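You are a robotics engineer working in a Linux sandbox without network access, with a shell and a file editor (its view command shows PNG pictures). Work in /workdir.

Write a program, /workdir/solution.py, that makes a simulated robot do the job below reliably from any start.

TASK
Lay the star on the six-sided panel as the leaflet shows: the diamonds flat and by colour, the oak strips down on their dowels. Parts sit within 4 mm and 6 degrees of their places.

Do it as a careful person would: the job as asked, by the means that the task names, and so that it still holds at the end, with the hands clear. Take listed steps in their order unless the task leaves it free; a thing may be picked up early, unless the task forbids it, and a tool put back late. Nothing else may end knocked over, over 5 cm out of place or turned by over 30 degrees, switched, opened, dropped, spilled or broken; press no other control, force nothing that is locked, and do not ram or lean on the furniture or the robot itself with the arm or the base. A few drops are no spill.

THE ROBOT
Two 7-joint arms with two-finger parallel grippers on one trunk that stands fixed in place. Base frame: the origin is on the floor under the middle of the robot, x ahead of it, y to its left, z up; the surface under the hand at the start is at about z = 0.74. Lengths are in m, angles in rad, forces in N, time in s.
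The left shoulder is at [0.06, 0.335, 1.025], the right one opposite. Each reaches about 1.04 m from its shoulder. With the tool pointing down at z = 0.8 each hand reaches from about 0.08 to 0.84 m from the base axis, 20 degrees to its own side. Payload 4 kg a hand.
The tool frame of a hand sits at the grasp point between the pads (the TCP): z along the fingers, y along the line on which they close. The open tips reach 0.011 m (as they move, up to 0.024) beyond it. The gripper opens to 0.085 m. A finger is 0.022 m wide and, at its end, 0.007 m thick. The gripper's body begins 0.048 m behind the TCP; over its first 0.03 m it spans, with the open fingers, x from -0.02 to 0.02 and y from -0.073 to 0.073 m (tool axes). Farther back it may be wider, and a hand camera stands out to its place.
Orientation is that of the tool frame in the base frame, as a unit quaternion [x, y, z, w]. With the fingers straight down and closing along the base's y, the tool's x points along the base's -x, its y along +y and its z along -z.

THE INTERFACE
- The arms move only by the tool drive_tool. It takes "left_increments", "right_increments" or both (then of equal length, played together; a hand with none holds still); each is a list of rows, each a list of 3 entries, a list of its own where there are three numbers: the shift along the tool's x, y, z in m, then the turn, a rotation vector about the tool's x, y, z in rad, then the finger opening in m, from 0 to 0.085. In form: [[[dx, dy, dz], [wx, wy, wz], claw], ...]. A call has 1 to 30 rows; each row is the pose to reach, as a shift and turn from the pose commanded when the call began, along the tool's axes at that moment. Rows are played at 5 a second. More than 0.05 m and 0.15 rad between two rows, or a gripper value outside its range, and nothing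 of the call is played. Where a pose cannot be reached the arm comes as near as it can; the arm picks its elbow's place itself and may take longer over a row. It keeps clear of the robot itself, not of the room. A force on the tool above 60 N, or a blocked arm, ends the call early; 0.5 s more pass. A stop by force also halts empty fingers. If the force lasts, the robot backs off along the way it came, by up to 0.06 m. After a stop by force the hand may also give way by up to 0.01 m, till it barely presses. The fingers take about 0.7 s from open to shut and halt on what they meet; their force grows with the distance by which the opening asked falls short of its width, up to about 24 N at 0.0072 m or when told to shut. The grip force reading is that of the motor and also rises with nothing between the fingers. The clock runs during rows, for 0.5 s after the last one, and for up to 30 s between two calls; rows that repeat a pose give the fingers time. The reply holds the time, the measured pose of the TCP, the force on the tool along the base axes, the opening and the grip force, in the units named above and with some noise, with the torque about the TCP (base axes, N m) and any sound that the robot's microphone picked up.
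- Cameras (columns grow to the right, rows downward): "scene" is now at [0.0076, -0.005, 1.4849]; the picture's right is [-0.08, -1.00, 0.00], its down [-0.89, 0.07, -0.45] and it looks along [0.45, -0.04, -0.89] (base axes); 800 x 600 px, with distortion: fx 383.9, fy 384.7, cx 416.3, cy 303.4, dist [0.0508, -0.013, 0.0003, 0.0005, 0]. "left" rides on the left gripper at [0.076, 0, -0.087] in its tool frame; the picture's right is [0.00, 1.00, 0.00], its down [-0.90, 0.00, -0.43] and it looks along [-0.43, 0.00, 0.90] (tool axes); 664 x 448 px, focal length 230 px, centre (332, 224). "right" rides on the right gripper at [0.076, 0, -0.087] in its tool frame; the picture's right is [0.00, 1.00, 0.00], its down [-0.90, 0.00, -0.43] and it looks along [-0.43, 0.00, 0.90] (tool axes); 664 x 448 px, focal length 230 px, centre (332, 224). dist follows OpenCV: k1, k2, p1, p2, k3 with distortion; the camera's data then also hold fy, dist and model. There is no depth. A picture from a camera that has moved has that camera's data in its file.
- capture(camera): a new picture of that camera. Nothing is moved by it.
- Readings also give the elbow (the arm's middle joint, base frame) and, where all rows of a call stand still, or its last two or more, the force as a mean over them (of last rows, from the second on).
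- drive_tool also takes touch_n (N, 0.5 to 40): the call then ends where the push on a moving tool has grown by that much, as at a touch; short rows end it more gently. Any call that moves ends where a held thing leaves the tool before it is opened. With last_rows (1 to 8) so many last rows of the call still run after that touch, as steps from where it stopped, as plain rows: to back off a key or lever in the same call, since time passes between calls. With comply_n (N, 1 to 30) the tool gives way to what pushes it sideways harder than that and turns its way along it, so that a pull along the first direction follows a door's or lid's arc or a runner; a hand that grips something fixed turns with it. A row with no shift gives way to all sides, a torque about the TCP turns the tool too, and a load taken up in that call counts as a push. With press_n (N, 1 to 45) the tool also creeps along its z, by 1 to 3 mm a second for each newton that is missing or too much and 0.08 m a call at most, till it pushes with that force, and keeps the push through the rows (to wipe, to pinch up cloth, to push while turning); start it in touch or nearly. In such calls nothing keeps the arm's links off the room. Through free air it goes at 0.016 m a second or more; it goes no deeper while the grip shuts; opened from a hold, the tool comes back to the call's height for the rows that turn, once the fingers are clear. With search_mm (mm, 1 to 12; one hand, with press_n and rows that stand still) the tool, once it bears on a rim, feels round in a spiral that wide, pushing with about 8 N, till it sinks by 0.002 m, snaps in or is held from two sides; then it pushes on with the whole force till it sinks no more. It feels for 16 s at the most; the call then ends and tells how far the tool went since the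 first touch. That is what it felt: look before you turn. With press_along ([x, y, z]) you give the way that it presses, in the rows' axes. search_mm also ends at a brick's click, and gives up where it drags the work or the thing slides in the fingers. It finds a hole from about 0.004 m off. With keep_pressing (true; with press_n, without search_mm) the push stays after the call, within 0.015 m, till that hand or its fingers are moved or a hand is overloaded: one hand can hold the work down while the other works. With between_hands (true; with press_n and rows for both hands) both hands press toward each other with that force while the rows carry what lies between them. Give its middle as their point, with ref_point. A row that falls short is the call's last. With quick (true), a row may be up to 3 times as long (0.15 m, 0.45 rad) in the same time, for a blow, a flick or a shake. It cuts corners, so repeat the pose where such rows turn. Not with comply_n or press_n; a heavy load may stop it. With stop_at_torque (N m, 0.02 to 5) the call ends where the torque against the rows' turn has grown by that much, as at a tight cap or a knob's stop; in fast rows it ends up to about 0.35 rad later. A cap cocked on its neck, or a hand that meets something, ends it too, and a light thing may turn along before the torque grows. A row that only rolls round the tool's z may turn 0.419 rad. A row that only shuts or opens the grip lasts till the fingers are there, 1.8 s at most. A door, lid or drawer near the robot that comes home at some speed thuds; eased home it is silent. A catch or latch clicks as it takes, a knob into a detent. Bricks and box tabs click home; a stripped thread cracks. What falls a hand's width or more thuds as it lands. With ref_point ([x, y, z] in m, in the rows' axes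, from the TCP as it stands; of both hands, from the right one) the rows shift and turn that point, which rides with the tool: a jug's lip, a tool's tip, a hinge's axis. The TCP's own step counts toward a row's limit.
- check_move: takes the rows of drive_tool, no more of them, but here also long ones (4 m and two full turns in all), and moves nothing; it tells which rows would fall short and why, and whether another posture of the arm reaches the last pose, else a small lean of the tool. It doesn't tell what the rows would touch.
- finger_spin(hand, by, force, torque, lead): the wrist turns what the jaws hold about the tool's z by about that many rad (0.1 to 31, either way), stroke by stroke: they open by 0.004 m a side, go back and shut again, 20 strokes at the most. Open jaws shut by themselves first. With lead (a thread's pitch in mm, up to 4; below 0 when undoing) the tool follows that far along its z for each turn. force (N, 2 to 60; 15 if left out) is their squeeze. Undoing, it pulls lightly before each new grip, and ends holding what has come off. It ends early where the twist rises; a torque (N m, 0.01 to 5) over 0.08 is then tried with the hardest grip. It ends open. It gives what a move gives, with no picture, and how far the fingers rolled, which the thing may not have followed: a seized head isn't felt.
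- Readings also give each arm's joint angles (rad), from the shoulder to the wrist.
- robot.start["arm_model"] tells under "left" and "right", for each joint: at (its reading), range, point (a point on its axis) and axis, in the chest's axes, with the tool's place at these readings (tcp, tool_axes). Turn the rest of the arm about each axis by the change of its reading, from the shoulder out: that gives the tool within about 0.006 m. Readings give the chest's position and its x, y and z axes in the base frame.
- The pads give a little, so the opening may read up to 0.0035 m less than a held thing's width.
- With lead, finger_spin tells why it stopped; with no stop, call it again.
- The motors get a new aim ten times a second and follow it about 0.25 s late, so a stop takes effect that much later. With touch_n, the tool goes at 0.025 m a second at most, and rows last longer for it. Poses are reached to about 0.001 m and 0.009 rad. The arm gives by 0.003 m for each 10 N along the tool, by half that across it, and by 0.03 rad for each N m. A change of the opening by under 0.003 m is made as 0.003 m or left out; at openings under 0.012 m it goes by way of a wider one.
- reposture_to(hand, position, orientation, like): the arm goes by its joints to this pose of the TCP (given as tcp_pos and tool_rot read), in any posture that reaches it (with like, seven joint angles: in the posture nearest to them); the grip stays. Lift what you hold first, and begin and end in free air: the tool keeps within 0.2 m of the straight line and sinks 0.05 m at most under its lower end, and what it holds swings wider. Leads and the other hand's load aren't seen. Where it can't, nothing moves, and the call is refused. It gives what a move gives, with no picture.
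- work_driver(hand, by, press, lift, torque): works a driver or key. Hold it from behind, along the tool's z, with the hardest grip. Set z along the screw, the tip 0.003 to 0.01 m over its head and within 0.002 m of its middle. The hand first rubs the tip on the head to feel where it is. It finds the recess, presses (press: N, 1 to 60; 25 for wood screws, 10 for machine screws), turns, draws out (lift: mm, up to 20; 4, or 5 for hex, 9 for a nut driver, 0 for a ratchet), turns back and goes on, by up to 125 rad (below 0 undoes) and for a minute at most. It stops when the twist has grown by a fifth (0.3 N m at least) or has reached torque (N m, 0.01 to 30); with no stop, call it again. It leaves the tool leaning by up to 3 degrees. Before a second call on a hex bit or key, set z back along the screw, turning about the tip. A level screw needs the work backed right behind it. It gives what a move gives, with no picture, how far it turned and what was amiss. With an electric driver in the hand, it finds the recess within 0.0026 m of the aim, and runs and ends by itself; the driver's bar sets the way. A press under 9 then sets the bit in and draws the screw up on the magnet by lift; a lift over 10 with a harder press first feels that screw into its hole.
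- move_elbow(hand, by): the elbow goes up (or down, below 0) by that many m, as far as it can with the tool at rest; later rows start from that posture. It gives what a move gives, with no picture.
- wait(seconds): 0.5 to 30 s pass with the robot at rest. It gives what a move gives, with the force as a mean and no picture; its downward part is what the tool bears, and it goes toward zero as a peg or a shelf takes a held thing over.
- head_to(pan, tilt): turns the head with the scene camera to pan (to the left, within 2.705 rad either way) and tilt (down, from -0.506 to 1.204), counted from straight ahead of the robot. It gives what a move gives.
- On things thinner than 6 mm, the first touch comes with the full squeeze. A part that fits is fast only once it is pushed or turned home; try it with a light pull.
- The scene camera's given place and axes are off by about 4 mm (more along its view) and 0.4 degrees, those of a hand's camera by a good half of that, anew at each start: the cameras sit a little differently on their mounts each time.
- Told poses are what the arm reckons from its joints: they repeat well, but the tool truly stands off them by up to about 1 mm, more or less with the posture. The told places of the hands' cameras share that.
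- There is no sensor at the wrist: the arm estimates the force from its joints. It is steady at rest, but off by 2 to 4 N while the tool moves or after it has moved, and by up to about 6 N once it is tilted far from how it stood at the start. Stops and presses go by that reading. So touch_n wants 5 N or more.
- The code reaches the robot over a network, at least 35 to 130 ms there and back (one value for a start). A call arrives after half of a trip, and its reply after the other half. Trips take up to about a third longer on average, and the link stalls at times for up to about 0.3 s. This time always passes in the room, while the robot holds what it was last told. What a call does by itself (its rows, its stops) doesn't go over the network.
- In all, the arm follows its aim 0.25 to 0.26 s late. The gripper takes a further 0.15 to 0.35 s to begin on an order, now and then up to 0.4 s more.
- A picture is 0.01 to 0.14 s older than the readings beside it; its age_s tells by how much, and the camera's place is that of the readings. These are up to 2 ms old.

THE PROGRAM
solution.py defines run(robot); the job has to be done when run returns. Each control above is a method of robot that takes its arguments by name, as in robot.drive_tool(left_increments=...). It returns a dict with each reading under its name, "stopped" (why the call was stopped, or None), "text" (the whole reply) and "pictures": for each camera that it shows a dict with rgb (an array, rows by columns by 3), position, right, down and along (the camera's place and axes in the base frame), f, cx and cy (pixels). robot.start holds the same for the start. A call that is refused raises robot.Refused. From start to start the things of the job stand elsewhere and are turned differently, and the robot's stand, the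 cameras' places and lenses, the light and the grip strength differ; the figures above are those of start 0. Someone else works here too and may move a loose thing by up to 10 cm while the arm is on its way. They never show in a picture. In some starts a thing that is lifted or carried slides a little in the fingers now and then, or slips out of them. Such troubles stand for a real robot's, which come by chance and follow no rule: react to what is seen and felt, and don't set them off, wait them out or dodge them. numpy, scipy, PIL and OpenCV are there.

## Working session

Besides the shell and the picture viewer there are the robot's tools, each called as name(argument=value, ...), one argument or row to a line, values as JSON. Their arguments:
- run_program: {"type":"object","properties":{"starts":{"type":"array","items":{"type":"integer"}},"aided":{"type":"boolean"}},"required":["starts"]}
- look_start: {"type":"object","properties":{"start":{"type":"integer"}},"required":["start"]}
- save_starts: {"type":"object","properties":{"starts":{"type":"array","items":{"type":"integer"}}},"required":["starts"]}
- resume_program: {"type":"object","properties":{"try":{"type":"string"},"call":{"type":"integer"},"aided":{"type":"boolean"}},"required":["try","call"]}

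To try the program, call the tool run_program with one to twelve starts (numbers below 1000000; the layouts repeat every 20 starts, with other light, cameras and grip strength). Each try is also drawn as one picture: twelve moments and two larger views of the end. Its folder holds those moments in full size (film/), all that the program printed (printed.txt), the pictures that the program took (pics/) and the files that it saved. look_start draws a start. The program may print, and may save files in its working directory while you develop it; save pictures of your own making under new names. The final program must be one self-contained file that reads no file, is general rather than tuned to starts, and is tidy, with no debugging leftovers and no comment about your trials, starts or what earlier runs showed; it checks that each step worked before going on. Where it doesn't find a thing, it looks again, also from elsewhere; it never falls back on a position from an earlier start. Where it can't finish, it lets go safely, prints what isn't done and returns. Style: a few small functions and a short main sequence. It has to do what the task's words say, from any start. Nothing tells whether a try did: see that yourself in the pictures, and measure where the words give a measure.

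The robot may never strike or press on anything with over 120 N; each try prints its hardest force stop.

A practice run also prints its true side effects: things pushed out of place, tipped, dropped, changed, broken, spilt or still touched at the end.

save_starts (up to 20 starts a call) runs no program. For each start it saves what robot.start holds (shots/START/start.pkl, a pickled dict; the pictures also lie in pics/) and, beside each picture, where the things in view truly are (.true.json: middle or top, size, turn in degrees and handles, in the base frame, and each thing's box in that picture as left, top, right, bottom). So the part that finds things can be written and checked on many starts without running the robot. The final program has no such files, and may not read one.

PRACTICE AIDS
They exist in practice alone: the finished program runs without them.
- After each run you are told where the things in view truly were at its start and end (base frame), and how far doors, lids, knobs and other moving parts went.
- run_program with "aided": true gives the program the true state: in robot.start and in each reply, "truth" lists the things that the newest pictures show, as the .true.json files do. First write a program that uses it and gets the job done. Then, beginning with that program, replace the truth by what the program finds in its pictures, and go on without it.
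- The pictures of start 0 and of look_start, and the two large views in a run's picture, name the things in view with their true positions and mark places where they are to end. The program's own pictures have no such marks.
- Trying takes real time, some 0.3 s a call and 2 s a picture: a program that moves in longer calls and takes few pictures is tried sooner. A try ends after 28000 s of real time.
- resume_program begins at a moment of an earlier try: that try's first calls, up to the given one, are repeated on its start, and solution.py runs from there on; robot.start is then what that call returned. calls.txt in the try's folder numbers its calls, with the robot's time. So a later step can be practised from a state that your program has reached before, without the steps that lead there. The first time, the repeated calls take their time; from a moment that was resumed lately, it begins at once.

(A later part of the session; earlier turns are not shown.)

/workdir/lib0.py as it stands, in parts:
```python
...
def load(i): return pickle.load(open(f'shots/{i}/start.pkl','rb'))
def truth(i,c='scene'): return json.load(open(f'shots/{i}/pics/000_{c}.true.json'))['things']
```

```bash
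cd /workdir && cat src/e_bench.py
```

```text
# ---------------------------------------------------------------- the work place

def strip_at(angle):
    return Part("oak", frame(rz=angle) @ frame(0.0913, 0, THICK / 2, rz=-90))


def star_at(kind, angle):
    return Part(kind, frame(rz=angle) @ frame(0.0415, 0, THICK / 2))


def cream_at(angle):
    return Part("cream", frame(rz=angle) @ frame(0.0719, 0, THICK / 2, rz=90))


# The leaflet's steps 2 to 7, in the panel's frame; angles count to the left from the far side.
LEAFLET = [
    strip_at(0), strip_at(60), strip_at(-60),
    cream_at(30), cream_at(-30),
    star_at("teal", 0), star_at("orange", 60), star_at("blue", -60),
    cream_at(90), cream_at(-90), star_at("blue", 120), star_at("orange", -120), star_at("teal", 180),
    cream_at(150), cream_at(-150),
    strip_at(120), strip_at(-120), strip_at(180),
]
KIT = Counter(place.kind for place in LEAFLET)
DOWELS = np.array([apply(place.pose, [x, 0, -0.003]) for place in LEAFLET if place.kind == "oak" for x in (-0.03, 0.03)])


class Bench:
    """The hands, and what is known of the panel, the parts laid on it and the loose ones."""

    def __init__(self, robot):
        self.robot = robot
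        self.hands = [Hand(robot, "left"), Hand(robot, "right")]
        self.hand = self.hands[0]                       # the one at work
        self.home = self.panel = frame(0.55, 0, 0.76)   # the work area, until the panel is seen
        self.tried = Counter()                          # place in the leaflet -> how often a part was left there
        self.laid = {}                                  # place in the leaflet -> pose on the panel
        self.loose = []
        self.best, self.setbacks = -1, 0                # the most parts laid so far, and the rounds since

    def next_place(self):
        return next((place for place in LEAFLET if place not in self.laid), None)

    def missing(self):
        """The kinds of which a part is unaccounted for."""
        return list(KIT - Counter(part.kind for part in [*self.laid, *self.loose]))

    def on_panel(self, part):
        return apart(part.pose, self.panel) < 0.13

    def built(self, margin=-0.0005, but=None):
        """The panel and its parts as (shape, pose, margin)."""
        return [(PANEL, self.panel, margin)] + [(place.shape, self.panel @ pose, margin)
                                                for place, pose in self.laid.items() if place is not but]

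    def clearance(self, points, but=None):
        """How far the points stay from everything known, dowels included."""
        gaps = [part.shape.distance(part.pose, points).min() for part in self.loose if part is not but]
        gaps += [shape.distance(pose, points).min() for shape, pose, _ in self.built()]
        return min(*gaps, norm(points[:, None] - apply(self.panel, DOWELS), axis=2).min() - 0.004)

    def above(self, x, y, height, heading):
        """A tool pose pointing down, counted from where the panel first lay."""
        return frame(*self.home[:3, 3] + [x, y, height], rz=heading) @ DOWN


def travel(bench, hand, goal):
    """Up, across and down, turning only well clear of the leaflet."""
    def passing(pose, back):
        pose = pose.copy()
        pose[2, 3] = max(pose[2, 3], bench.home[2, 3] + 0.067)
        pose[0, 3] = min(pose[0, 3], bench.home[0, 3] + 0.1) if back else pose[0, 3]
        return pose

    turning = abs(hand.heading(goal) - hand.heading(hand.pose)) > 25
    stops = [hand.pose]
    for pose in passing(hand.pose, False), passing(hand.pose, turning), passing(goal, turning), passing(goal, False):
        if norm(pose - stops[-1]) > 0.003 and norm(pose - goal) > 0.003:
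            stops.append(pose)
    if not hand.move(*stops[1:], goal, step=0.03 if hand.held else 0.045, dwell=3):
        raise Trouble("the part slipped out" if hand.held and not hand.holds() else "the hand did not arrive")


def park(bench, hand):
    rest = bench.above(-0.05, hand.sign * 0.42, 0.22, hand.sign * 60)
    if norm(hand.pose - rest) > 0.1:
        travel(bench, hand, rest)


def take_turn(bench, hand):
    for other in bench.hands:
        if other is not hand:
            park(bench, other)
    bench.hand = hand
    return hand


# ---------------------------------------------------------------- finding the panel and the parts

def sight_panel(view, centre, half):
    """The rough pose of the panel, or None."""
    found = spot(view, ["panel"], centre, half, cell=0.003)
    print('panel score', found and found[0][0])  #DBG
    return found[0][2] if found and found[0][0] > 0.45 else None


def find_panel(bench):
    """Looks for the bare panel with the head, both hands out of the way."""
    for hand in bench.hands:
        park(bench, hand)
    for pan in 0.0, 0.45, -0.45:
        bench.robot.head_to(pan=pan, tilt=1.05)
        pose = sight_panel(View(bench.robot.capture(camera="scene")["pictures"]["scene"]), bench.home[:3, 3], 0.4)
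        if pose is not None:
            bench.home = bench.panel = pose
            return
    raise Trouble("the panel is not in sight")


def calibrate(bench, hand):
    """Learns the panel's height by touch and, from three sides of it, where the camera really sits and its grey."""
    views, guess = [], bench.panel.copy()
    hand.opening = 0.0
    for heading in hand.sign * np.array([210, 100, -10]):
        over = frame(*bench.panel[:3, 3], rz=heading)
        if len(views) == 1:
            travel(bench, hand, over @ frame(z=0.045) @ DOWN)
            if hand.move(hand.pose @ frame(z=0.035), step=0.0015, touch_n=6):
                raise Trouble("the panel was not felt")
            guess[2, 3] = hand.pose[2, 3] - tip_reach(0)
        travel(bench, hand, over @ frame(0.04, 0, 0.11) @ DOWN)
        views.append(hand.look())
    sights = [(view, PANEL, lambda x, told=view.told: inv(told @ frame(*x[6:])) @ guess @ frame(*x[:6]), ())
              for view in views]
    x, fits = fit_edges(sights, [0.01, 0.01, 1e-5, 0.03, 0.03, 3] + [0.004] * 3 + [0.4] * 3, (20, 12, 8, 4, 2, 2))
    print('calibrated', hand.side, mm(guess @ frame(*x[:6])), mm(frame(*x[6:])), fits.mean())  #DBG
    if fits.sum() <= 0.75 * len(fits):
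        raise Trouble("the panel's outline was not clear")
    bench.home = bench.panel = guess @ frame(*x[:6])
    mat = apply(bench.panel, PANEL.rim * [1.17, 1.17, 1])
    grey = np.median(np.concatenate([view.colours(mat, bench.built()) for view in views]), axis=0)
    hand.mount, hand.grey, hand.ready = frame(*x[6:]), grey / grey[1], True
    print('grey', grey)  #DBG


def track_panel(bench, views, hiders=()):
    """Refits the panel, with the strips on it, searching more widely if it has moved."""
    pieces = [(PANEL, np.eye(4))] + [(STRIP, pose) for place, pose in bench.laid.items() if place.kind == "oak"]
    hiders = bench.built(-0.0015) + list(hiders)
    start = bench.panel
    for wide in range(3):
        if wide == 2:
            start = sight_panel(views[0], bench.panel[:3, 3], 0.25)
            if start is None:
                break
        level = frame(*start[:2, 3], bench.home[2, 3], rz=yaw_of(start))
        sights = [(view, shape, lambda x, seen=inv(view.pose) @ level, pose=pose: seen @ frame(*x) @ pose, hiders)
                  for view in views for shape, pose in pieces]
        spread = [0.008, 0.008, 0.0006, 0.1, 0.1, 3] if wide else [0.002, 0.002, 0.0006, 0.1, 0.1, 0.7]
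        x, fits = fit_edges(sights, spread, (20, 12, 8, 4, 2.5, 2) if wide else (5, 3, 2, 2))
        print('  panel', mm(level @ frame(*x)), len(fits), round(fits.sum() / max(len(fits), 1), 2))  #DBG
        if fits.sum() > max(30, 0.4 * len(fits)):
            bench.panel = level @ frame(*x)
            return
    raise Trouble("the panel is not where it was")


def enter(bench, spotted):
    """Enters spotted parts among the loose ones, leaving out echoes and laid parts, and returns them."""
    def overlap(a, b):
        return a.kind == b.kind and (apart(a.pose, b.pose) < 0.03 or b.shape.distance(b.pose, a.pose[:3, 3]) < 0.002)

    def is_laid(part):
        return any(place.kind == part.kind and apart(part.pose, bench.panel @ pose) < 0.015
                   and abs(part.pose[:3, 0] @ (bench.panel @ pose)[:3, 0]) > 0.95 for place, pose in bench.laid.items())

    fresh = []
    for score, kind, pose in sorted(spotted, key=lambda item: -item[0]):
        if score > 0.27 and not any(overlap(Part(kind, pose), other) for other in fresh):
            fresh.append(Part(kind, pose))
            print('   spot', kind, round(float(score), 2), mm(pose)[[0, 1, 2, 5]]) if not is_laid(fresh[-1]) and not any(overlap(fresh[-1], o) for o in bench.loose) else 0  #DBG
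    fresh = [part for part in fresh if not is_laid(part)]
    bench.loose = fresh + [old for old in bench.loose if not any(overlap(old, part) for part in fresh)]
    return fresh


def note_parts(bench, view, centre, half):
    """Notes the parts on the board that this view shows and, if some are unaccounted for, those on the panel."""
    covered = [(PANEL, bench.panel @ frame(z=0.012), 0)]
    fresh = enter(bench, spot(view, KIT, [*centre, bench.home[2, 3] + 0.002], half, covered))
    fresh += enter(bench, [item for rise in (0.014, 0.023, 0.032)
                           for item in spot(view, bench.missing(), bench.panel[:3, 3] + [0, 0, rise], 0.17)])
    return [part for part in fresh if part in bench.loose]


def survey(bench, hand, x=0.0, y=0.25):
    """Looks over the hand's side of the table from two places."""
    for ahead in 0.09, -0.04:
        travel(bench, hand, bench.above(x + ahead + 0.04, hand.sign * y, 0.2, hand.sign * 5))
        note_parts(bench, hand.look(), bench.home[:2, 3] + [x + ahead - 0.03, hand.sign * y], 0.26)


def misfit(place, pose):
    """How far a part's worst corner is from its place on the panel: sideways, and in height."""
    offs = min((apply(pose, place.shape.corners) - apply(twin, place.shape.corners) for twin in place.twins), key=norm)
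    return norm(offs[:, :2], axis=1).max(), abs(offs[:, 2]).max()


def review(bench, hand):
    """Looks at the panel from two sides and notes which places are well filled; anything else on it is loose."""
    hand.move(hand.pose @ frame(z=-0.02), dwell=0)
    hand.opening = 0.085
    over = frame(*bench.panel[:3, 3], rz=hand.sign * np.clip(hand.sign * hand.heading(hand.pose), 0, 240))
    views = []
    for stop in sorted((over @ frame(0.035, side, 0.13) @ DOWN for side in (-0.055, 0.055)), key=lambda p: apart(p, hand.pose)):
        travel(bench, hand, stop)
        views.append(hand.look())
    track_panel(bench, views)
    bench.loose = [part for part in bench.loose if not bench.on_panel(part)]
    bench.laid = {place: bench.laid.get(place, place.pose) for place in bench.tried}
    for place in bench.tried:
        hiders = bench.built(but=place)
        spread = np.array([0.002, 0.002, 0.002, 3, 3, 2])
        part = Part(place.kind, best_fit(views, place.shape, [bench.panel @ bench.laid[place]], spread, hiders, 2))
        pose = inv(bench.panel) @ part.pose
        sideways, upwards = misfit(place, pose)
        print('  placed', LEAFLET.index(place), place.kind, mm(inv(place.pose) @ pose), np.array([sideways, upwards]) * 1e3, end='')  #DBG
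        if shows(views, part, hiders) and sideways < 0.003 and upwards < 0.004:
            bench.laid[place] = frame(*pose[:2, 3], THICK / 2, rz=yaw_of(pose))
        else:
            del bench.laid[place]
    if bench.missing():
        note_parts(bench, views[0], bench.panel[:2, 3], 0.24)
```

```bash
cd /workdir && cat src/f_handling.py src/g_main.py src/dev.py build.sh summ.py dbg.py
```

```text
# ---------------------------------------------------------------- picking up

GRIP_DEPTH = 0.007      # fingers take a part by its upper half, so that they can stay above its neighbours
PLAY = 0.011            # how much wider than the part they open
HOVER = 0.034           # a carried part's height over the panel


def fingertips(width):
    return np.concatenate([finger.points for finger in fingers(width)[:4]])


def choose_grasp(bench, hand, part):
    """The tool pose across the part that best suits the fingers, the camera and the wrist, and the fingers' room."""
    place, tips, options = bench.next_place(), fingertips(part.width + PLAY), []
    dice = np.random.default_rng(bench.setbacks)    # after repeated setbacks, other ways get their chance
    angles, shifts = ((0, 180), (0, 0.015, -0.015)) if part.kind == "oak" else ((30, -30, 150, -150), (0, 0.008, -0.008))
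    for angle, shift in product(angles, shifts):
        hold = frame(rz=angle) @ frame(shift, 0, THICK / 2 - GRIP_DEPTH + tip_reach(part.width)) @ DOWN
        grasp = levelled(part.upright, 30) @ hold
        room = bench.clearance(apply(grasp, tips), part)
        camera_ahead = apply(grasp, CAMERA_PLACE)[0] - bench.home[0, 3]
        cost = 1e3 * max(0.003 - room, 0) + 50 * abs(shift) + 40 * max(camera_ahead - 0.17, 0) + hand.strain(grasp)
        if part.kind == place.kind:
            cost += min(hand.strain(bench.panel @ twin @ hold) for twin in place.twins)
        options.append((cost + dice.uniform(0, 1.5) * (bench.setbacks > 1), grasp, room))
    print('  grasp', np.array(min(o[0] for o in options)), hand.heading(min(options, key=lambda o: o[0])[1]).round(), min(options, key=lambda o: o[0])[2].round(4))  #DBG
    return min(options, key=lambda option: option[0])[1:]


def inspect(bench, hand, part):
    """Finds the part afresh and measures it from two sides, ending with the open fingers over it."""
    heading = hand.heading(choose_grasp(bench, hand, part)[0])
    aside = 0.055 * (1 if np.sin(np.radians(heading)) > 0 else -1)
    hand.opening = part.width + PLAY
    bench.loose.remove(part)
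    travel(bench, hand, frame(*part.pose[:3, 3], rz=heading) @ frame(0.03, aside, 0.115) @ DOWN)
    views = [hand.look()]
    fresh = [other for other in note_parts(bench, views[0], part.pose[:2, 3], 0.17) if other.kind == part.kind]
    found = min(fresh, key=lambda other: apart(other.pose, part.pose), default=None)
    if found is None or apart(found.pose, part.pose) > 0.06:
        raise Trouble("the part is not where it was")
    travel(bench, hand, choose_grasp(bench, hand, found)[0] @ frame(z=-0.048))
    views.append(hand.look())
    pose = measure(views, found, bench.built())
    if pose is None:
        raise Trouble("the part could not be made out")
    found.pose = pose
    if tilt_of(found.upright) < 3:
        found.pose = levelled(found.upright) @ frame(rx=-found.roll)
    return found


def pick(bench, hand, part, grasp):
    travel(bench, hand, grasp @ frame(z=-0.035))
    hand.move(grasp, step=0.004, touch_n=8)
    if norm((inv(grasp) @ hand.pose)[:3, 3]) > 0.0025:
        raise Trouble("the fingers met something")
    hand.grip(0.0)
    print('  gripped', hand.read('width'), mm(inv(grasp) @ hand.pose))  #DBG
    if abs(hand.read("width") - part.width) > 0.004:
        hand.grip(part.width + PLAY)
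        raise Trouble("the fingers missed the part")
    bench.loose.remove(part)
    seat = inv(hand.pose) @ part.pose
    face = max(part.shape.normals @ seat[:3, :3].T, key=lambda normal: normal[1])
    seat[:3, :3], seat[1, 3] = Rotation.align_vectors([0, 1, 0], face)[0].as_matrix() @ seat[:3, :3], 0
    hand.held = Part(part.kind, seat)


def check_hold(hand, view):
    """Measures how the part now sits between the pads; it counts as turned only where that fits clearly better."""
    held, trials = hand.held, []
    middle = frame(*held.pose[:3, 3])
    for x, z, pitch in (0, 0, 0), (0.006, 0, 0), (-0.006, 0, 0), (0, 0.004, 0), (0, 0, 1), (0, 0, 10), (0, 0, -10):
        def posed(change, start=hand.pose @ middle @ frame(x, 0, z, ry=pitch)):
            return start @ frame(*change) @ inv(middle) @ held.pose

        sight = view, held.shape, lambda change: inv(view.pose) @ posed(change), ()
        change, fits = fit_edges([sight], [0.004, 0.0005, 0.0015, 0.2, 5 if pitch else 0.2, 0.4], (7, 4, 2.5, 2))
        trials.append((merit(fits) - 0.08 * len(fits) * bool(pitch), posed(change)))
    pose = max(trials, key=lambda trial: trial[0])[1]
    print('  hold', mm(inv(middle) @ inv(hand.pose) @ pose @ inv(held.pose) @ middle), 'z', round(held.pose[2, 3] * 1e3, 1), np.array([t[0] for t in trials]), hand.read('width'), end='')  #DBG
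    if not hand.holds() or not shows([view], Part(held.kind, pose)):
        raise Trouble("the part does not sit in the fingers as it should")
    held.pose = inv(hand.pose) @ pose


# ---------------------------------------------------------------- putting down

def release(hand):
    """Lets go, and returns the part as it was left."""
    part = Part(hand.held.kind, hand.pose @ hand.held.pose)
    hand.move(hand.pose @ frame(z=-0.001))
    hand.grip(min(hand.read("width") + 0.007, 0.085))
    hand.held = None
    return part


def lay(bench, hand, place):
    """Lowers the held part a little short of its place, slides it home, and lets go once it is well down."""
    held = hand.held
    goal = min(place.twins, key=lambda twin: hand.strain(bench.panel @ twin @ inv(held.pose)))
    short = 0.003 * place.pose[:2, 1] if place.kind == "oak" else np.array([-0.004, 0])
    shifts = np.roll([(0, 0), (0, -1), (0, 1), (1, 0), (-1, 0)], -bench.tried[place], 0) * 0.0012

    def tool(height, back=0, shift=(0, 0)):
        return bench.panel @ frame(*back * short, height) @ goal @ frame(*shift) @ inv(held.pose)

    for shift in shifts if place.kind == "oak" else np.zeros((2, 2)):
        travel(bench, hand, tool(HOVER, 1))
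        view = hand.look()
        check_hold(hand, view)
        track_panel(bench, [view], [(held.shape, hand.pose @ held.pose, 0.001)])
        if tilt_of(tool(0) @ DOWN) > 12:
            raise Trouble("the part has swung in the fingers")
        tips = fingertips(held.width)
        depth = bench.panel[2, 3] + THICK - apply(tool(0), tips)[:, 2].min()
        entry = max(DOWEL_HEIGHT, depth) + 0.003
        hand.move(tool(0.024, 1, shift), step=0.005)
        if hand.move(tool(entry, 1, shift), tool(entry, 0, shift), step=0.002, touch_n=8):
            print('  entry', mm(inv(bench.panel @ goal) @ hand.pose @ held.pose))  #DBG
            hand.move(tool(-0.002, 0, shift), step=0.0015, touch_n=6)
        height = (inv(bench.panel @ goal) @ hand.pose @ held.pose)[2, 3]
        fingers_barred = bench.clearance(apply(tool(0), tips)) < 0.001
        print('  down', mm(inv(bench.panel @ goal) @ hand.pose @ held.pose), 'depth', round(depth * 1e3, 1), fingers_barred)  #DBG
        if hand.holds() and height < (0.012 if fingers_barred else 0.004):
            release(hand)
            bench.tried[place] += 1
            return
    raise Trouble("the part would not go down")


def press_down(hand, top):
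    """Presses a strip home with the shut fingers."""
    over = frame(*top, rz=hand.heading(hand.pose)) @ frame(z=tip_reach(0)) @ DOWN
    hand.move(over @ frame(z=-0.015), step=0.01)
    hand.grip(0.0)
    hand.move(over @ frame(z=0.003), step=0.002, touch_n=6)
    hand.move(hand.pose, dwell=5, press_n=12)
    print('  pressed', round((hand.pose[2, 3] - over[2, 3]) * 1e3, 2))  #DBG


def drag(bench, hand, part, goal):
    """Slides a part towards a level pose with the fingertips pressed on its top."""
    start = levelled(part.upright)
    over = min((start @ frame(z=THICK / 2 + tip_reach(0.02), rz=turn) @ DOWN for turn in (90, -90)), key=hand.strain)
    way = (goal - start)[:2, 3]
    way *= 1 + 0.0015 / (norm(way) + 0.0005)    # the fingers give a little before the part follows
    hand.opening = 0.02
    travel(bench, hand, over @ frame(z=-0.025))
    if hand.move(over @ frame(z=0.006), step=0.002, touch_n=6):
        raise Trouble("the part was not felt")
    print('  drag', way * 1e3, yaw_of(inv(start) @ goal))  #DBG
    hand.move(frame(*way) @ hand.pose @ frame(rz=-yaw_of(inv(start) @ goal)), step=0.002, press_n=6)
    part.pose = frame(*way) @ part.pose


def put_down(bench, hand):
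    """Lowers whatever the hand holds until it rests, and lets go."""
    lowest = bench.home[2, 3] - 0.025 - (hand.pose @ hand.held.pose)[2, 3]
    hand.move(frame(z=lowest) @ hand.pose, step=0.003, touch_n=6)
    bench.loose.append(release(hand))
    return bench.loose[-1]


def set_aside(bench, hand):
    """Lays the held part on the roomiest spot of the board and returns it as it lies there."""
    seat = hand.held.pose @ frame(rx=Part(hand.held.kind, hand.pose @ hand.held.pose).roll)
    along = yaw_of(DOWN @ seat)
    spots = [bench.above(x, hand.sign * y, -0.004, hand.sign * heading + along) @ DOWN
             for x in np.arange(-0.09, 0.08, 0.02) for y in np.arange(0.2, 0.33, 0.02) for heading in (90, 10)]
    outline = hand.held.shape.points * [1, 2, 1]
    target = max(spots, key=lambda at: min(bench.clearance(apply(at, outline)), 0.04) - 0.02 * apart(at, hand.pose))
    travel(bench, hand, target @ frame(z=0.025) @ inv(seat))
    return put_down(bench, hand)


def tip_over(hand, strip):
    """With the strip between the open fingers, rolls it a quarter turn towards its holes with one pad."""
    base = strip.upright if (inv(strip.upright) @ strip.pose)[1, 2] < 0.5 else strip.upright @ frame(rz=180)
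    turn = 0 if base[:3, 0] @ hand.pose[:3, 0] < 0 else 180
    opening, pivot = 0.05, np.array([0, THICK / 2, -THICK / 2])

    def tool(angle, back=0.0):
        pad = pivot + apply(frame(rx=-angle), [0, -THICK, THICK - 0.0035])
        return base @ frame(*pad + [0, opening / 2 - back, tip_reach(opening)], rz=turn) @ DOWN

    hand.grip(opening)
    hand.move(tool(0, 0.003), step=0.005)
    hand.move(*map(tool, range(0, 66, 5)), step=0.005)
    strip.pose = base @ frame(y=THICK, rx=-90) @ inv(base) @ strip.pose


# ---------------------------------------------------------------- the job

def next_part(bench):
    """The topmost stray on the panel, else the handiest part for the next place; looks around if none is known."""
    for area in (0, 0.25), (0, 0.06), (-0.08, 0.42), (0.06, 0.42), None:
        strays = [part for part in bench.loose if bench.on_panel(part)]
        if strays:
            return max(strays, key=lambda part: part.pose[2, 3])
        parts = [part for part in bench.loose if part.kind == bench.next_place().kind]
        if parts:
            return min(parts, key=lambda part: apart(part.pose, bench.panel))
        for hand in bench.hands if area else ():
            survey(bench, take_turn(bench, hand), *area)
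    raise Trouble(f"no loose {bench.next_place().kind} part is in sight")


def nudge_home(bench, hand, part):
    """Slides a part that lies flat and close to a place of its own into it; False if there is no such place."""
    pose = inv(bench.panel) @ part.pose
    for place in [*bench.tried, bench.next_place()]:
        sideways, upwards = misfit(place, pose)
        if place.kind == part.kind and sideways < (0.005 if part.kind == "oak" else 0.014) and upwards < 0.004:
            bench.tried[place] += 1
            drag(bench, hand, part, bench.panel @ min(place.twins, key=lambda twin: norm(twin - pose)))
            return True
    return False


def handle(bench, part):
    """Does with one loose part what it needs next: a nudge, more room, a turn, a spot aside, or its place."""
    side = part.pose[1, 3] - bench.home[1, 3]
    hand = take_turn(bench, bench.hand if abs(side) < 0.1 else bench.hands[int(side < 0)])
    part, place = inspect(bench, hand, part), bench.next_place()
    if nudge_home(bench, hand, part):
        return
    grasp, room = choose_grasp(bench, hand, part)
    if room < -0.001:
        shifts = [frame(rz=angle) @ frame(-0.015, rz=-angle) for angle in range(0, 360, 30)]
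        rim = apply(part.upright, part.shape.rim)
        drag(bench, hand, part, max(shifts, key=lambda s: bench.clearance(apply(s, rim), part)) @ levelled(part.upright))
        return
    pick(bench, hand, part, grasp)
    if part.roll:
        tip_over(hand, set_aside(bench, hand))
    elif part.kind == place.kind and not any(map(bench.on_panel, bench.loose)):
        lay(bench, hand, place)
        if place.kind == "oak":
            press_down(hand, apply(bench.panel @ place.pose, [0, 0, THICK / 2]))


def free_hand(bench, hand):
    """Sets aside a part that is still held; one that has slipped out is noted where it fell."""
    if hand.held:
        hand.grip(0.0)
        if hand.holds():
            set_aside(bench, hand)
        else:
            bench.loose.append(Part(hand.held.kind, frame(*hand.pose[:2, 3], bench.home[2, 3] - 0.004)))
            hand.held = None


def advance(bench):
    """Checks what has been done so far and takes the next step; True once all is in place."""
    for hand in bench.hands:
        if not hand.ready:
            find_panel(bench)
            calibrate(bench, take_turn(bench, hand))
            survey(bench, hand)
    free_hand(bench, bench.hand)
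    review(bench, bench.hand)
    if len(bench.laid) > bench.best:
        bench.best, bench.setbacks = len(bench.laid), 0
    if bench.next_place() is None:
        return True
    log_round(bench)  #DBG
    handle(bench, next_part(bench))
    return False


def finish(bench):
    """Lets go, takes the hands away and tells what is left undone."""
    for hand in bench.hands:
        with suppress(Trouble, bench.robot.Refused):
            if hand.held:
                put_down(bench, hand)
            park(bench, hand)
    undone = Counter(place.kind for place in LEAFLET if place not in bench.laid)
    print(f"Not laid: {dict(undone)}" if undone else "The star is laid.")


def run(robot):
    bench = Bench(robot)
    while bench.setbacks < 12:
        bench.setbacks += 1
        try:
            if advance(bench):
                break
        except (Trouble, robot.Refused) as trouble:
            print(f"Looking again: {trouble}")
    finish(bench)


import pickle, time
np.set_printoptions(precision=2, suppress=True, linewidth=190)
KEPT, BENCH = [], []
def mm(T): return numbers(T) * [1e3, 1e3, 1e3, 1, 1, 1]
def keep(picture, hand):
    KEPT.append(({k: v for k, v in picture.items() if k != 'rgb'}, hand.mount, hand.grey, hand.pose, float(hand.read('width')), hand.side))
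    print('  view', len(KEPT) - 1, hand.side, hand.reply['time_s'])
    pickle.dump(KEPT, open('views.pkl', 'wb'))
def log_short(hand, goal, options):
    why = hand.reply['stopped'] or 'FELL SHORT'
    if 'as much as was asked' not in why and not ('press_n' in options and why == 'FELL SHORT'):
        print('   SHORT', hand.side, hand.reply['time_s'], mm(hand.pose @ DOWN), mm(inv(hand.pose) @ goal), hand.read('wrist_force'), hand.read('joint angles'), hand.read('width'), why[:100])
def log_round(bench):
    place = bench.next_place()
    print('ROUND place', LEAFLET.index(place), place.kind, 'laid', len(bench.laid), 'loose', len(bench.loose), 'missing', bench.missing(), 't', bench.hand.reply['time_s'], 'cpu', round(time.process_time()), bench.hand.read('joint angles'))
    BENCH.append(dict(view=len(KEPT), home=bench.home, panel=bench.panel, laid={LEAFLET.index(p): v for p, v in bench.laid.items()}, tried={LEAFLET.index(p): v for p, v in bench.tried.items()},
                      loose=[(p.kind, p.pose) for p in bench.loose], side=bench.hand.side, cams=[(h.mount, h.grey) for h in bench.hands]))
    pickle.dump(BENCH, open('bench.pkl', 'wb'))
cd /workdir
cat src/[a-g]_*.py src/dev.py > lib.py
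if [ "$1" = final ]; then cat src/[a-g]_*.py | grep -v '#DBG$' > solution.py; else cp lib.py solution.py; fi
python3 -c "import solution"
import sys,glob,re
for d in sorted(glob.glob(f'runs/{sys.argv[1]}_*'),key=lambda d:int(d.split('start')[1])):
    t=open(d+'/printed.txt').read().splitlines()
    r=[l for l in t if l.startswith('ROUND')]
    last=r[-1] if r else ''
    print('==',d,'rounds',len(r),last[last.find(' t '):last.find('[',last.find(' t '))],'|',t[-1][:100])
    cur=''
    for i,l in enumerate(t):
        if l.startswith('ROUND'): cur=' '.join(l.split()[2:4])
        if l.startswith('Looking') : print('   ',i+1,cur,'::',l[15:120])
        elif 'drag' in l or 'roll 90' in l or 'roll -90' in l or 'roll 180' in l or 'FELL' in l or 'Error' in l: print('   ',i+1,cur,'::',l.strip()[:150])
import cv2, glob, pickle, numpy as np
from sheet import sheet
import lib as L
def views(run):
    kept=pickle.load(open(f'runs/{run}/views.pkl','rb'))
    files=[f for f in sorted(glob.glob(f'runs/{run}/pics/*.png'),key=lambda f:int(f.split('/')[-1].split('_')[0])) if '/000_' not in f and 'scene' not in f]
    files=files[len(files)-len(kept):] if len(files)>=len(kept) else files
    out=[]
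    for f,(meta,mount,grey,tool,width,side) in zip(files,kept):
        rgb=cv2.imread(f)[...,::-1].copy()
        v=L.View(dict(meta,rgb=rgb),mount,grey,tool,width); v.rgb=rgb; v.tool=tool; v.width=width; v.side=side; v.mount=mount
        out.append(v)
    return out
def draw(view, items=(), k=2, region=None):
    x0,y0,x1,y1=region or (0,0,664,448)
    im=cv2.resize(view.rgb[y0:y1,x0:x1,::-1],None,fx=k,fy=k,interpolation=cv2.INTER_CUBIC)
    for shape,pose,*rest in items:
        eye=(np.linalg.inv(pose)@view.pose)[:3,3]; vis=((shape.normals@eye-shape.offsets)[shape.faces]>0).any(1)
        P=L.apply(pose,shape.points[vis]); P=P[view.sees(P)]
        for p in view.project(P): cv2.circle(im,tuple(((p-[x0,y0]+.5)*k).astype(int)),1,(255,0,255),-1)
    return im
def crop(view, shape, pose, size=300, pad=14, dots=True):
    uv=view.project(L.apply(pose,shape.corners)); lo=np.maximum(uv.min(0)-pad,0).astype(int); hi=np.minimum(uv.max(0)+pad,view.rgb.shape[1::-1]).astype(int)
    if (hi-lo).min()<3: return np.zeros((10,10,3),np.uint8)
    return draw(view,[(shape,pose)] if dots else [],size/max(hi-lo),(*lo,*hi))
```

View /workdir/start0/pics/000_scene.png

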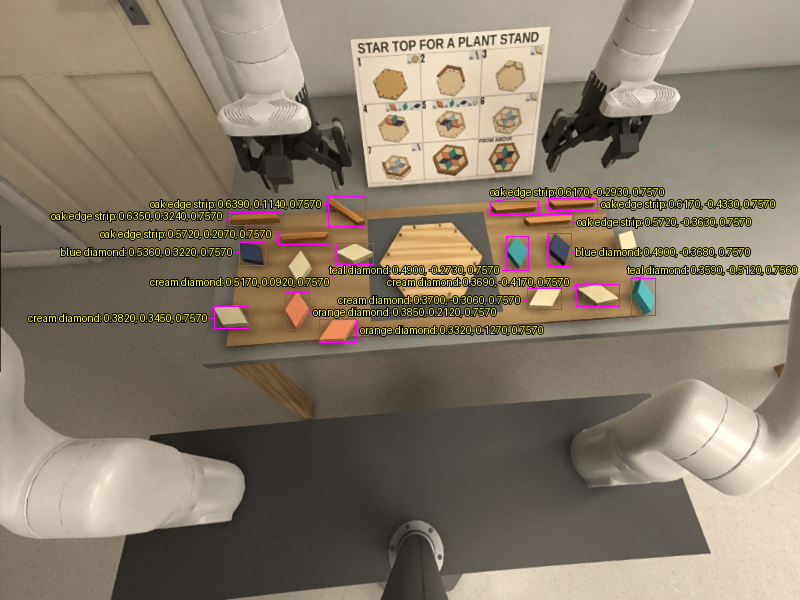

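```bash
cd /workdir && ls runs/ runs/011_start3 runs/011_start3/film; cat lib0.py; python3 - <<'E'
import pickle
s=pickle.load(open('shots/0/start.pkl','rb'))
print(s.keys())
import pprint
pprint.pprint(s['arm_model'])
E
```

```text
runs/:
002_start0
003_start0
004_start0
005_start0
006_start5
006_start6
007_start6
008_start6
009_start6
010_start6
011_start12
011_start14
011_start17
011_start3
011_start5
011_start6

runs/011_start3:
bench.pkl
calls.txt
film
film.png
pics
printed.txt
solution.py
views.pkl

runs/011_start3/film:
00_0s.png
01_38s.png
02_60s.png
03_103s.png
04_146s.png
05_183s.png
06_256s.png
07_319s.png
08_447s.png
09_623s.png
10_696s.png
11_807s.png
import pickle, json, numpy as np, cv2
def project(pic, P):
    d=np.asarray(P,float)-pic['position']
    z=d@pic['along']; x=(d@pic['right'])/z; y=(d@pic['down'])/z
    if 'dist' in pic and pic['dist'] is not None:
        k1,k2,p1,p2,k3=pic['dist']; r2=x*x+y*y; g=1+k1*r2+k2*r2*r2+k3*r2**3
        x,y=x*g+2*p1*x*y+p2*(r2+2*x*x), y*g+p1*(r2+2*y*y)+2*p2*x*y
    return np.stack([pic['cx']+pic['f']*x, pic['cy']+pic.get('fy',pic['f'])*y],-1)
def ortho(pic,z,x0,x1,y0,y1,res):
    xs=np.arange(x1,x0,-res); ys=np.arange(y1,y0,-res)
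    X,Y=np.meshgrid(xs,ys,indexing='ij')
    uv=project(pic,np.stack([X,Y,np.full_like(X,z)],-1)).astype(np.float32)
    return cv2.remap(pic['rgb'],uv[...,0]-0.5,uv[...,1]-0.5,cv2.INTER_CUBIC)
def load(i): return pickle.load(open(f'shots/{i}/start.pkl','rb'))
def truth(i,c='scene'): return json.load(open(f'shots/{i}/pics/000_{c}.true.json'))['things']
dict_keys(['stopped', 'text', 'time_s', 'left_tcp_pos', 'left_tool_rot', 'left_wrist_force', 'left_wrist_torque', 'left_width', 'left_finger_force', 'left_joint angles', 'left_elbow', 'right_tcp_pos', 'right_tool_rot', 'right_wrist_force', 'right_wrist_torque', 'right_width', 'right_finger_force', 'right_joint angles', 'right_elbow', 'chest position', 'chest axes', 'head pan, tilt', 'pictures', 'arm_model'])
{'left': {'at': [0.07802,
                 0.37158,
                 -0.60755,
                 1.44723,
                 0.21258,
                 1.38998,
                 2.44922],
          'axis': [[0.0, 0.0, -1.0],
                   [0.078, 0.997, 0.0],
                   [0.362, -0.0283, 0.9318],
                   [0.5943, 0.7771, -0.2073],
                   [0.7573, -0.6274, -0.181],
                   [0.638, 0.77, 0.0002],
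                   [-0.0008, 0.001, -1.0]],
          'point': [[0.06, 0.33, -0.1284],
                    [0.0604, 0.3354, 0.0],
                    [0.1371, 0.3358, 0.196],
                    [0.2094, 0.3248, 0.3934],
                    [0.3635, 0.1891, 0.357],
                    [0.4436, 0.1225, 0.3378],
                    [0.4434, 0.1225, 0.1703]],
          'range': [[-3.05433, 3.05433],
                    [-2.19911, 2.19911],
                    [-3.05433, 3.05433],
                    [0.03491, 2.53073],
                    [-3.05433, 3.05433],
                    [-2.04204, 2.04204],
                    [-3.05433, 3.05433]],
          'slides': [False, False, False, False, False, False, False],
          'tcp': [0.4432, 0.1227, 0.0283],
          'tool_axes': [[-1.0, -0.0004, 0.0008],
                        [-0.0004, 1.0, 0.001],
                        [-0.0008, 0.001, -1.0]]},
 'right': {'at': [-0.74386,
                  0.81018,
                  -1.50325,
                  1.54497,
                  0.80791,
                  1.54043,
                  2.38063],
           'axis': [[0.0, 0.0, 1.0],
                    [0.6771, 0.7359, 0.0],
                    [-0.533, 0.4905, -0.6894],
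                    [-0.4605, 0.5154, 0.7227],
                    [-0.7234, -0.6898, 0.031],
                    [-0.6901, 0.7237, 0.0003],
                    [0.0007, 0.0003, 1.0]],
           'point': [[0.06, -0.33, -0.1284],
                     [0.0564, -0.334, 0.0],
                     [0.1642, -0.4418, 0.145],
                     [0.2734, -0.5417, 0.2947],
                     [0.4212, -0.3947, 0.2928],
                     [0.4977, -0.3215, 0.2895],
                     [0.4975, -0.3214, 0.1221]],
           'range': [[-3.05433, 3.05433],
                     [-2.19911, 2.19911],
                     [-3.05433, 3.05433],
                     [0.03491, 2.53073],
                     [-3.05433, 3.05433],
                     [-2.04204, 2.04204],
                     [-3.05433, 3.05433]],
           'slides': [False, False, False, False, False, False, False],
           'tcp': [0.4974, -0.3215, -0.02],
           'tool_axes': [[-1.0, -0.0007, 0.0007],
                         [-0.0007, 1.0, -0.0003],
                         [-0.0007, -0.0003, -1.0]]}}
```

```bash
cd /workdir && python3 - <<'E'
import lib0, numpy as np, json
t=lib0.truth(12)
print(t[0])
for i in range(20):
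    T={}
    for c in ('scene','left','right'):
        for th in lib0.truth(i,c):
            T[tuple(th['centre'])]=th
    for th in T.values():
        if 'strip' in th['name'] or 'diamond' in th['name']:
            x,y,z=th['centre']; tilt=th.get('tilt',0)
            d=np.hypot(x-0.06,abs(y)-0.335)
            if tilt>3 or d>0.66: print(i,th['name'][:6],th['centre'],'yaw',th.get('yaw'),'tilt',tilt,'d',round(d,3))
E
```

```text
{'name': 'oak edge strip', 'centre': [0.709, -0.145, 0.754], 'size': [0.114, 0.016, 0.016], 'yaw': -100.0, 'tilt': 21, 'foot_top_z': [0.74, 0.768], 'box': [459, 204, 505, 216]}
0 teal d [0.359, -0.512, 0.756] yaw 173.0 tilt 23 d 0.347
1 oak ed [0.758, -0.186, 0.756] yaw -178.0 tilt 8 d 0.714
1 oak ed [0.737, 0.303, 0.757] yaw 50.0 tilt 0 d 0.678
1 oak ed [0.76, 0.455, 0.755] yaw -112.0 tilt 14 d 0.71
2 oak ed [0.695, 0.114, 0.757] yaw 116.0 tilt 0 d 0.672
2 oak ed [0.712, 0.309, 0.755] yaw -119.0 tilt 11 d 0.653
2 cream  [0.439, 0.354, 0.757] yaw -106.0 tilt 14 d 0.379
3 oak ed [0.666, -0.046, 0.757] yaw -93.0 tilt 0 d 0.671
3 oak ed [0.717, -0.274, 0.754] yaw 41.0 tilt 9 d 0.66
3 oak ed [0.716, 0.475, 0.748] yaw 100.0 tilt 0 d 0.671
3 blue d [0.553, 0.51, 0.755] yaw 20.0 tilt 20 d 0.523
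3 cream  [0.366, -0.087, 0.756] yaw 113.0 tilt 26 d 0.394
3 cream  [0.361, 0.496, 0.754] yaw 61.0 tilt 20 d 0.341
4 oak ed [0.668, 0.07, 0.757] yaw 102.0 tilt 0 d 0.663
4 oak ed [0.715, 0.312, 0.754] yaw -110.0 tilt 13 d 0.655
4 teal d [0.397, -0.516, 0.755] yaw -111.0 tilt 12 d 0.383
5 oak ed [0.669, 0.291, 0.748] yaw 97.0 tilt 90 d 0.611
5 oak ed [0.662, -0.286, 0.755] yaw -162.0 tilt 8 d 0.604
7 oak ed [0.743, -0.219, 0.757] yaw 127.0 tilt 0 d 0.693
7 oak ed [0.717, 0.137, 0.757] yaw -90.0 tilt 0 d 0.686
7 oak ed [0.717, -0.433, 0.757] yaw -90.0 tilt 0 d 0.664
7 teal d [0.536, -0.511, 0.756] yaw 64.0 tilt 14 d 0.507
7 orange [0.412, 0.056, 0.755] yaw -76.0 tilt 19 d 0.449
8 oak ed [0.716, -0.148, 0.748] yaw -91.0 tilt 0 d 0.682
8 blue d [0.551, 0.509, 0.756] yaw 113.0 tilt 12 d 0.521
9 oak ed [0.722, -0.101, 0.757] yaw -98.0 tilt 0 d 0.702
9 oak ed [0.758, 0.188, 0.756] yaw -126.0 tilt 11 d 0.713
9 oak ed [0.766, -0.298, 0.748] yaw -87.0 tilt 0 d 0.707
9 oak ed [0.733, 0.42, 0.757] yaw -95.0 tilt 0 d 0.678
10 oak ed [0.669, -0.481, 0.754] yaw 35.0 tilt 8 d 0.626
10 oak ed [0.66, 0.235, 0.754] yaw 106.0 tilt 18 d 0.608
11 oak ed [0.667, 0.036, 0.748] yaw 88.0 tilt 0 d 0.677
11 oak ed [0.663, -0.482, 0.755] yaw -179.0 tilt 7 d 0.621
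11 orange [0.313, 0.017, 0.755] yaw -92.0 tilt 20 d 0.406
12 oak ed [0.709, -0.145, 0.754] yaw -100.0 tilt 21 d 0.676
12 blue d [0.55, 0.463, 0.755] yaw -131.0 tilt 13 d 0.506
12 cream  [0.388, 0.462, 0.754] yaw -11.0 tilt 18 d 0.352
14 oak ed [0.753, -0.12, 0.757] yaw 132.0 tilt 13 d 0.726
14 oak ed [0.765, 0.261, 0.755] yaw -1.0 tilt 7 d 0.709
14 oak ed [0.757, -0.333, 0.755] yaw -98.0 tilt 25 d 0.697
14 oak ed [0.738, 0.432, 0.757] yaw 170.0 tilt 0 d 0.685
14 teal d [0.476, -0.415, 0.756] yaw 72.0 tilt 12 d 0.424
15 oak ed [0.699, -0.085, 0.757] yaw 128.0 tilt 0 d 0.686
16 oak ed [0.662, 0.285, 0.755] yaw 5.0 tilt 8 d 0.604
16 blue d [0.501, 0.361, 0.755] yaw 120.0 tilt 12 d 0.442
17 oak ed [0.722, 0.068, 0.748] yaw 93.0 tilt 90 d 0.714
18 oak ed [0.661, -0.318, 0.755] yaw 126.0 tilt 12 d 0.601
19 oak ed [0.659, -0.12, 0.755] yaw -61.0 tilt 12 d 0.636
```

```bash
cd /workdir && sed -n 30,110p runs/011_start3/printed.txt | cut -c1-230
```

```text
   spot cream 0.38 [ 582.1  -319.51  756.3    10.  ]
  view 9 right 76.1
   spot teal 0.73 [ 416.1  -333.51  756.3   -90.  ]
   spot cream 0.65 [ 402.1  -201.51  756.3    35.  ]
  view 10 right 82.3
  view 11 right 84.2
  panel [535.93  72.58 762.4    0.02  -0.03  -0.14] 272 0.96
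ROUND place 0 oak laid 0 loose 17 missing ['cream'] t 84.2 cpu 20 [ 0.6   1.15 -0.58  0.51  0.52  1.56  2.18]
  grasp 0.1007209405447263 -90.0 0.0455
  view 12 right 90.7
   spot oak 0.3 [665.93 -47.42 756.3  -90.  ]
  grasp 0.1007209405447263 -90.0 0.0445
  view 13 right 93.8
   holes [None, None]
   holes [np.float32(0.0015393794), np.float32(-0.033337176)]
  measure oak [666.9  -45.81 758.89   1.16  -0.32 -93.16] roll 0
   shows oak [(116, 0.77), (87, 0.83)] 124 0.71
  grasp 0.11654260673119538 -93.0 0.0427
  gripped 0.016 [-0.06  0.5  -0.51 -0.17 -0.16 -0.09]
  view 14 right 103.3
  hold [-0.52 -0.25  1.43 -0.01 -0.02  0.15] z 25.5 [35.27 13.68 15.91 35.51 29.46 24.02  5.32] 0.016   shows oak [(68, 0.88)] 62 0.38
  panel [535.39  72.55 761.51   0.04  -0.06  -0.08] 84 0.95
  entry [ 0.1   0.28 11.05 -0.06  0.09  0.09]
  down [ 0.08  0.16 -0.45 -0.06 -0.07  0.01] depth 5.0 False
  pressed 0.59
   SHORT right 121.1 [626.4   72.   813.1   -0.13  -0.13 -89.84] [ 0.57  0.65 -9.1  -0.16  0.16  0.  ] [ 0.6 -0.6  0.1] [ 0.54  1.19 -0.31  0.61  0.29  1.37  0.86] 0.0 FELL SHORT
  view 15 right 122.9
  view 16 right 124.7
  panel [536.35  72.81 762.4    0.02   0.    -0.06] 276 0.8
  placed 0 oak [-0.25 -0.03  0.7   0.72  0.22  0.39] [0.58 1.02]   shows oak [(99, 0.89), (116, 0.89)] 124 0.82
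   spot cream 0.27 [756.35 -35.19 756.3  -65.  ]
ROUND place 1 oak laid 1 loose 17 missing [] t 124.7 cpu 25 [ 0.53  0.75 -0.35  1.3   0.26  1.14  0.68]
  grasp 0.3996888617705207 90.0 0.0145
  view 17 left 132.6
   spot oak 0.74 [665.93 286.58 756.3  -90.  ]
  grasp 0.3996888617705207 90.0 0.0133
  view 18 left 135.1
   holes [None, None]
   holes [np.float32(-0.04801154), np.float32(-0.05181092)]
  measure oak [667.4  287.06 755.88   0.2    0.76 -89.8 ] roll 0
   shows oak [(116, 0.89), (87, 0.94)] 124 1.0
  grasp 0.4007064169206291 90.0 0.0129
  gripped 0.016 [ 0.46  0.1  -0.02 -0.32 -0.16 -0.28]
  view 19 left 146.0
  hold [-0.06 -0.28 -0.89 -0.   -0.07 -0.01] z 25.0 [32.88 14.24 13.7  26.31 30.27 21.94  9.35] 0.016   shows oak [(68, 0.85)] 62 0.89
  panel [536.38  73.29 762.51  -0.04   0.04  -0.16] 185 0.68
  entry [ 0.21  0.34 10.75  0.13  0.03 -0.09]
  down [ 0.03 -0.34  5.35  0.13  0.03 -0.09] depth 8.0 False
  view 20 left 153.7
  hold [ 0.18  0.01  0.14 -0.   -0.05  0.06] z 24.1 [34.95  9.6  14.56 29.87 30.32 19.71 12.62] 0.016   shows oak [(69, 0.86)] 62 0.92
  panel [536.6   72.63 761.98   0.01   0.04  -0.5 ] 185 0.65
  entry [ 0.11 -0.41 11.06  0.17  0.19  0.18]
  down [-0.41 -1.4   5.16  0.14  0.3   0.18] depth 7.8 False
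  view 21 left 161.4
  hold [ 0.03 -0.16  0.08  0.   -0.04 -0.1 ] z 24.3 [33.68 16.58 14.01 31.27 29.75 21.87 10.27] 0.016   shows oak [(68, 0.85)] 62 0.9
  panel [537.18  72.16 761.94   0.02   0.03  -0.86] 185 0.69
  entry [-0.08  1.34 11.8  -0.26 -0.   -0.19]
  down [-0.06  1.11  6.5  -0.26 -0.   -0.19] depth 7.7 False
  view 22 left 169.2
  hold [-0.04  0.07 -0.06  0.   -0.04  0.08] z 24.4 [35.33 18.91 13.53 30.48 30.91 21.46  2.73] 0.016   shows oak [(69, 0.86)] 62 0.87
  panel [536.84  71.77 762.11   0.01   0.01  -1.01] 185 0.67
  entry [ 1.89  1.23 13.8   0.12 -0.42  0.13]
  down [ 0.84  0.4  11.29 -0.16 -0.26  0.02] depth 7.7 False
  view 23 left 176.5
  hold [-0.23 -0.02  0.26 -0.02  2.36 -0.05] z 24.3 [23.14 20.25 12.66 25.8  32.67 25.73  6.94] 0.016   shows oak [(71, 0.89)] 62 0.88
  panel [536.86  71.78 762.15   0.     0.01  -0.97] 185 0.61
  entry [-1.16  0.16 10.04 -0.11  0.14 -0.  ]
  down [-1.77  0.08  4.85  0.22  0.23 -0.01] depth 7.9 False
Looking again: the part would not go down
  view 24 left 196.5
  view 25 left 198.4
  panel [536.22  71.28 761.29   0.08   0.05  -0.74] 445 0.85
  placed 0 oak [-0.35  0.19 -0.48 -0.15  0.24 -0.17] [0.51 0.74]   shows oak [(99, 0.95), (91, 0.81)] 124 0.97
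ROUND place 1 oak laid 1 loose 17 missing [] t 198.4 cpu 27 [ 0.09  0.85 -0.64  1.21  0.5   1.23  0.85]
  grasp 0.39559789288658065 90.0 0.0172
  view 26 left 201.3
   spot oak 0.73 [486.05 350.12 756.3  -90.  ]
  grasp 0.3963091238065965 90.0 0.0181
  view 27 left 203.8
   holes [None, None]
   holes [np.float32(-0.042033434), np.float32(-0.071318865)]
```

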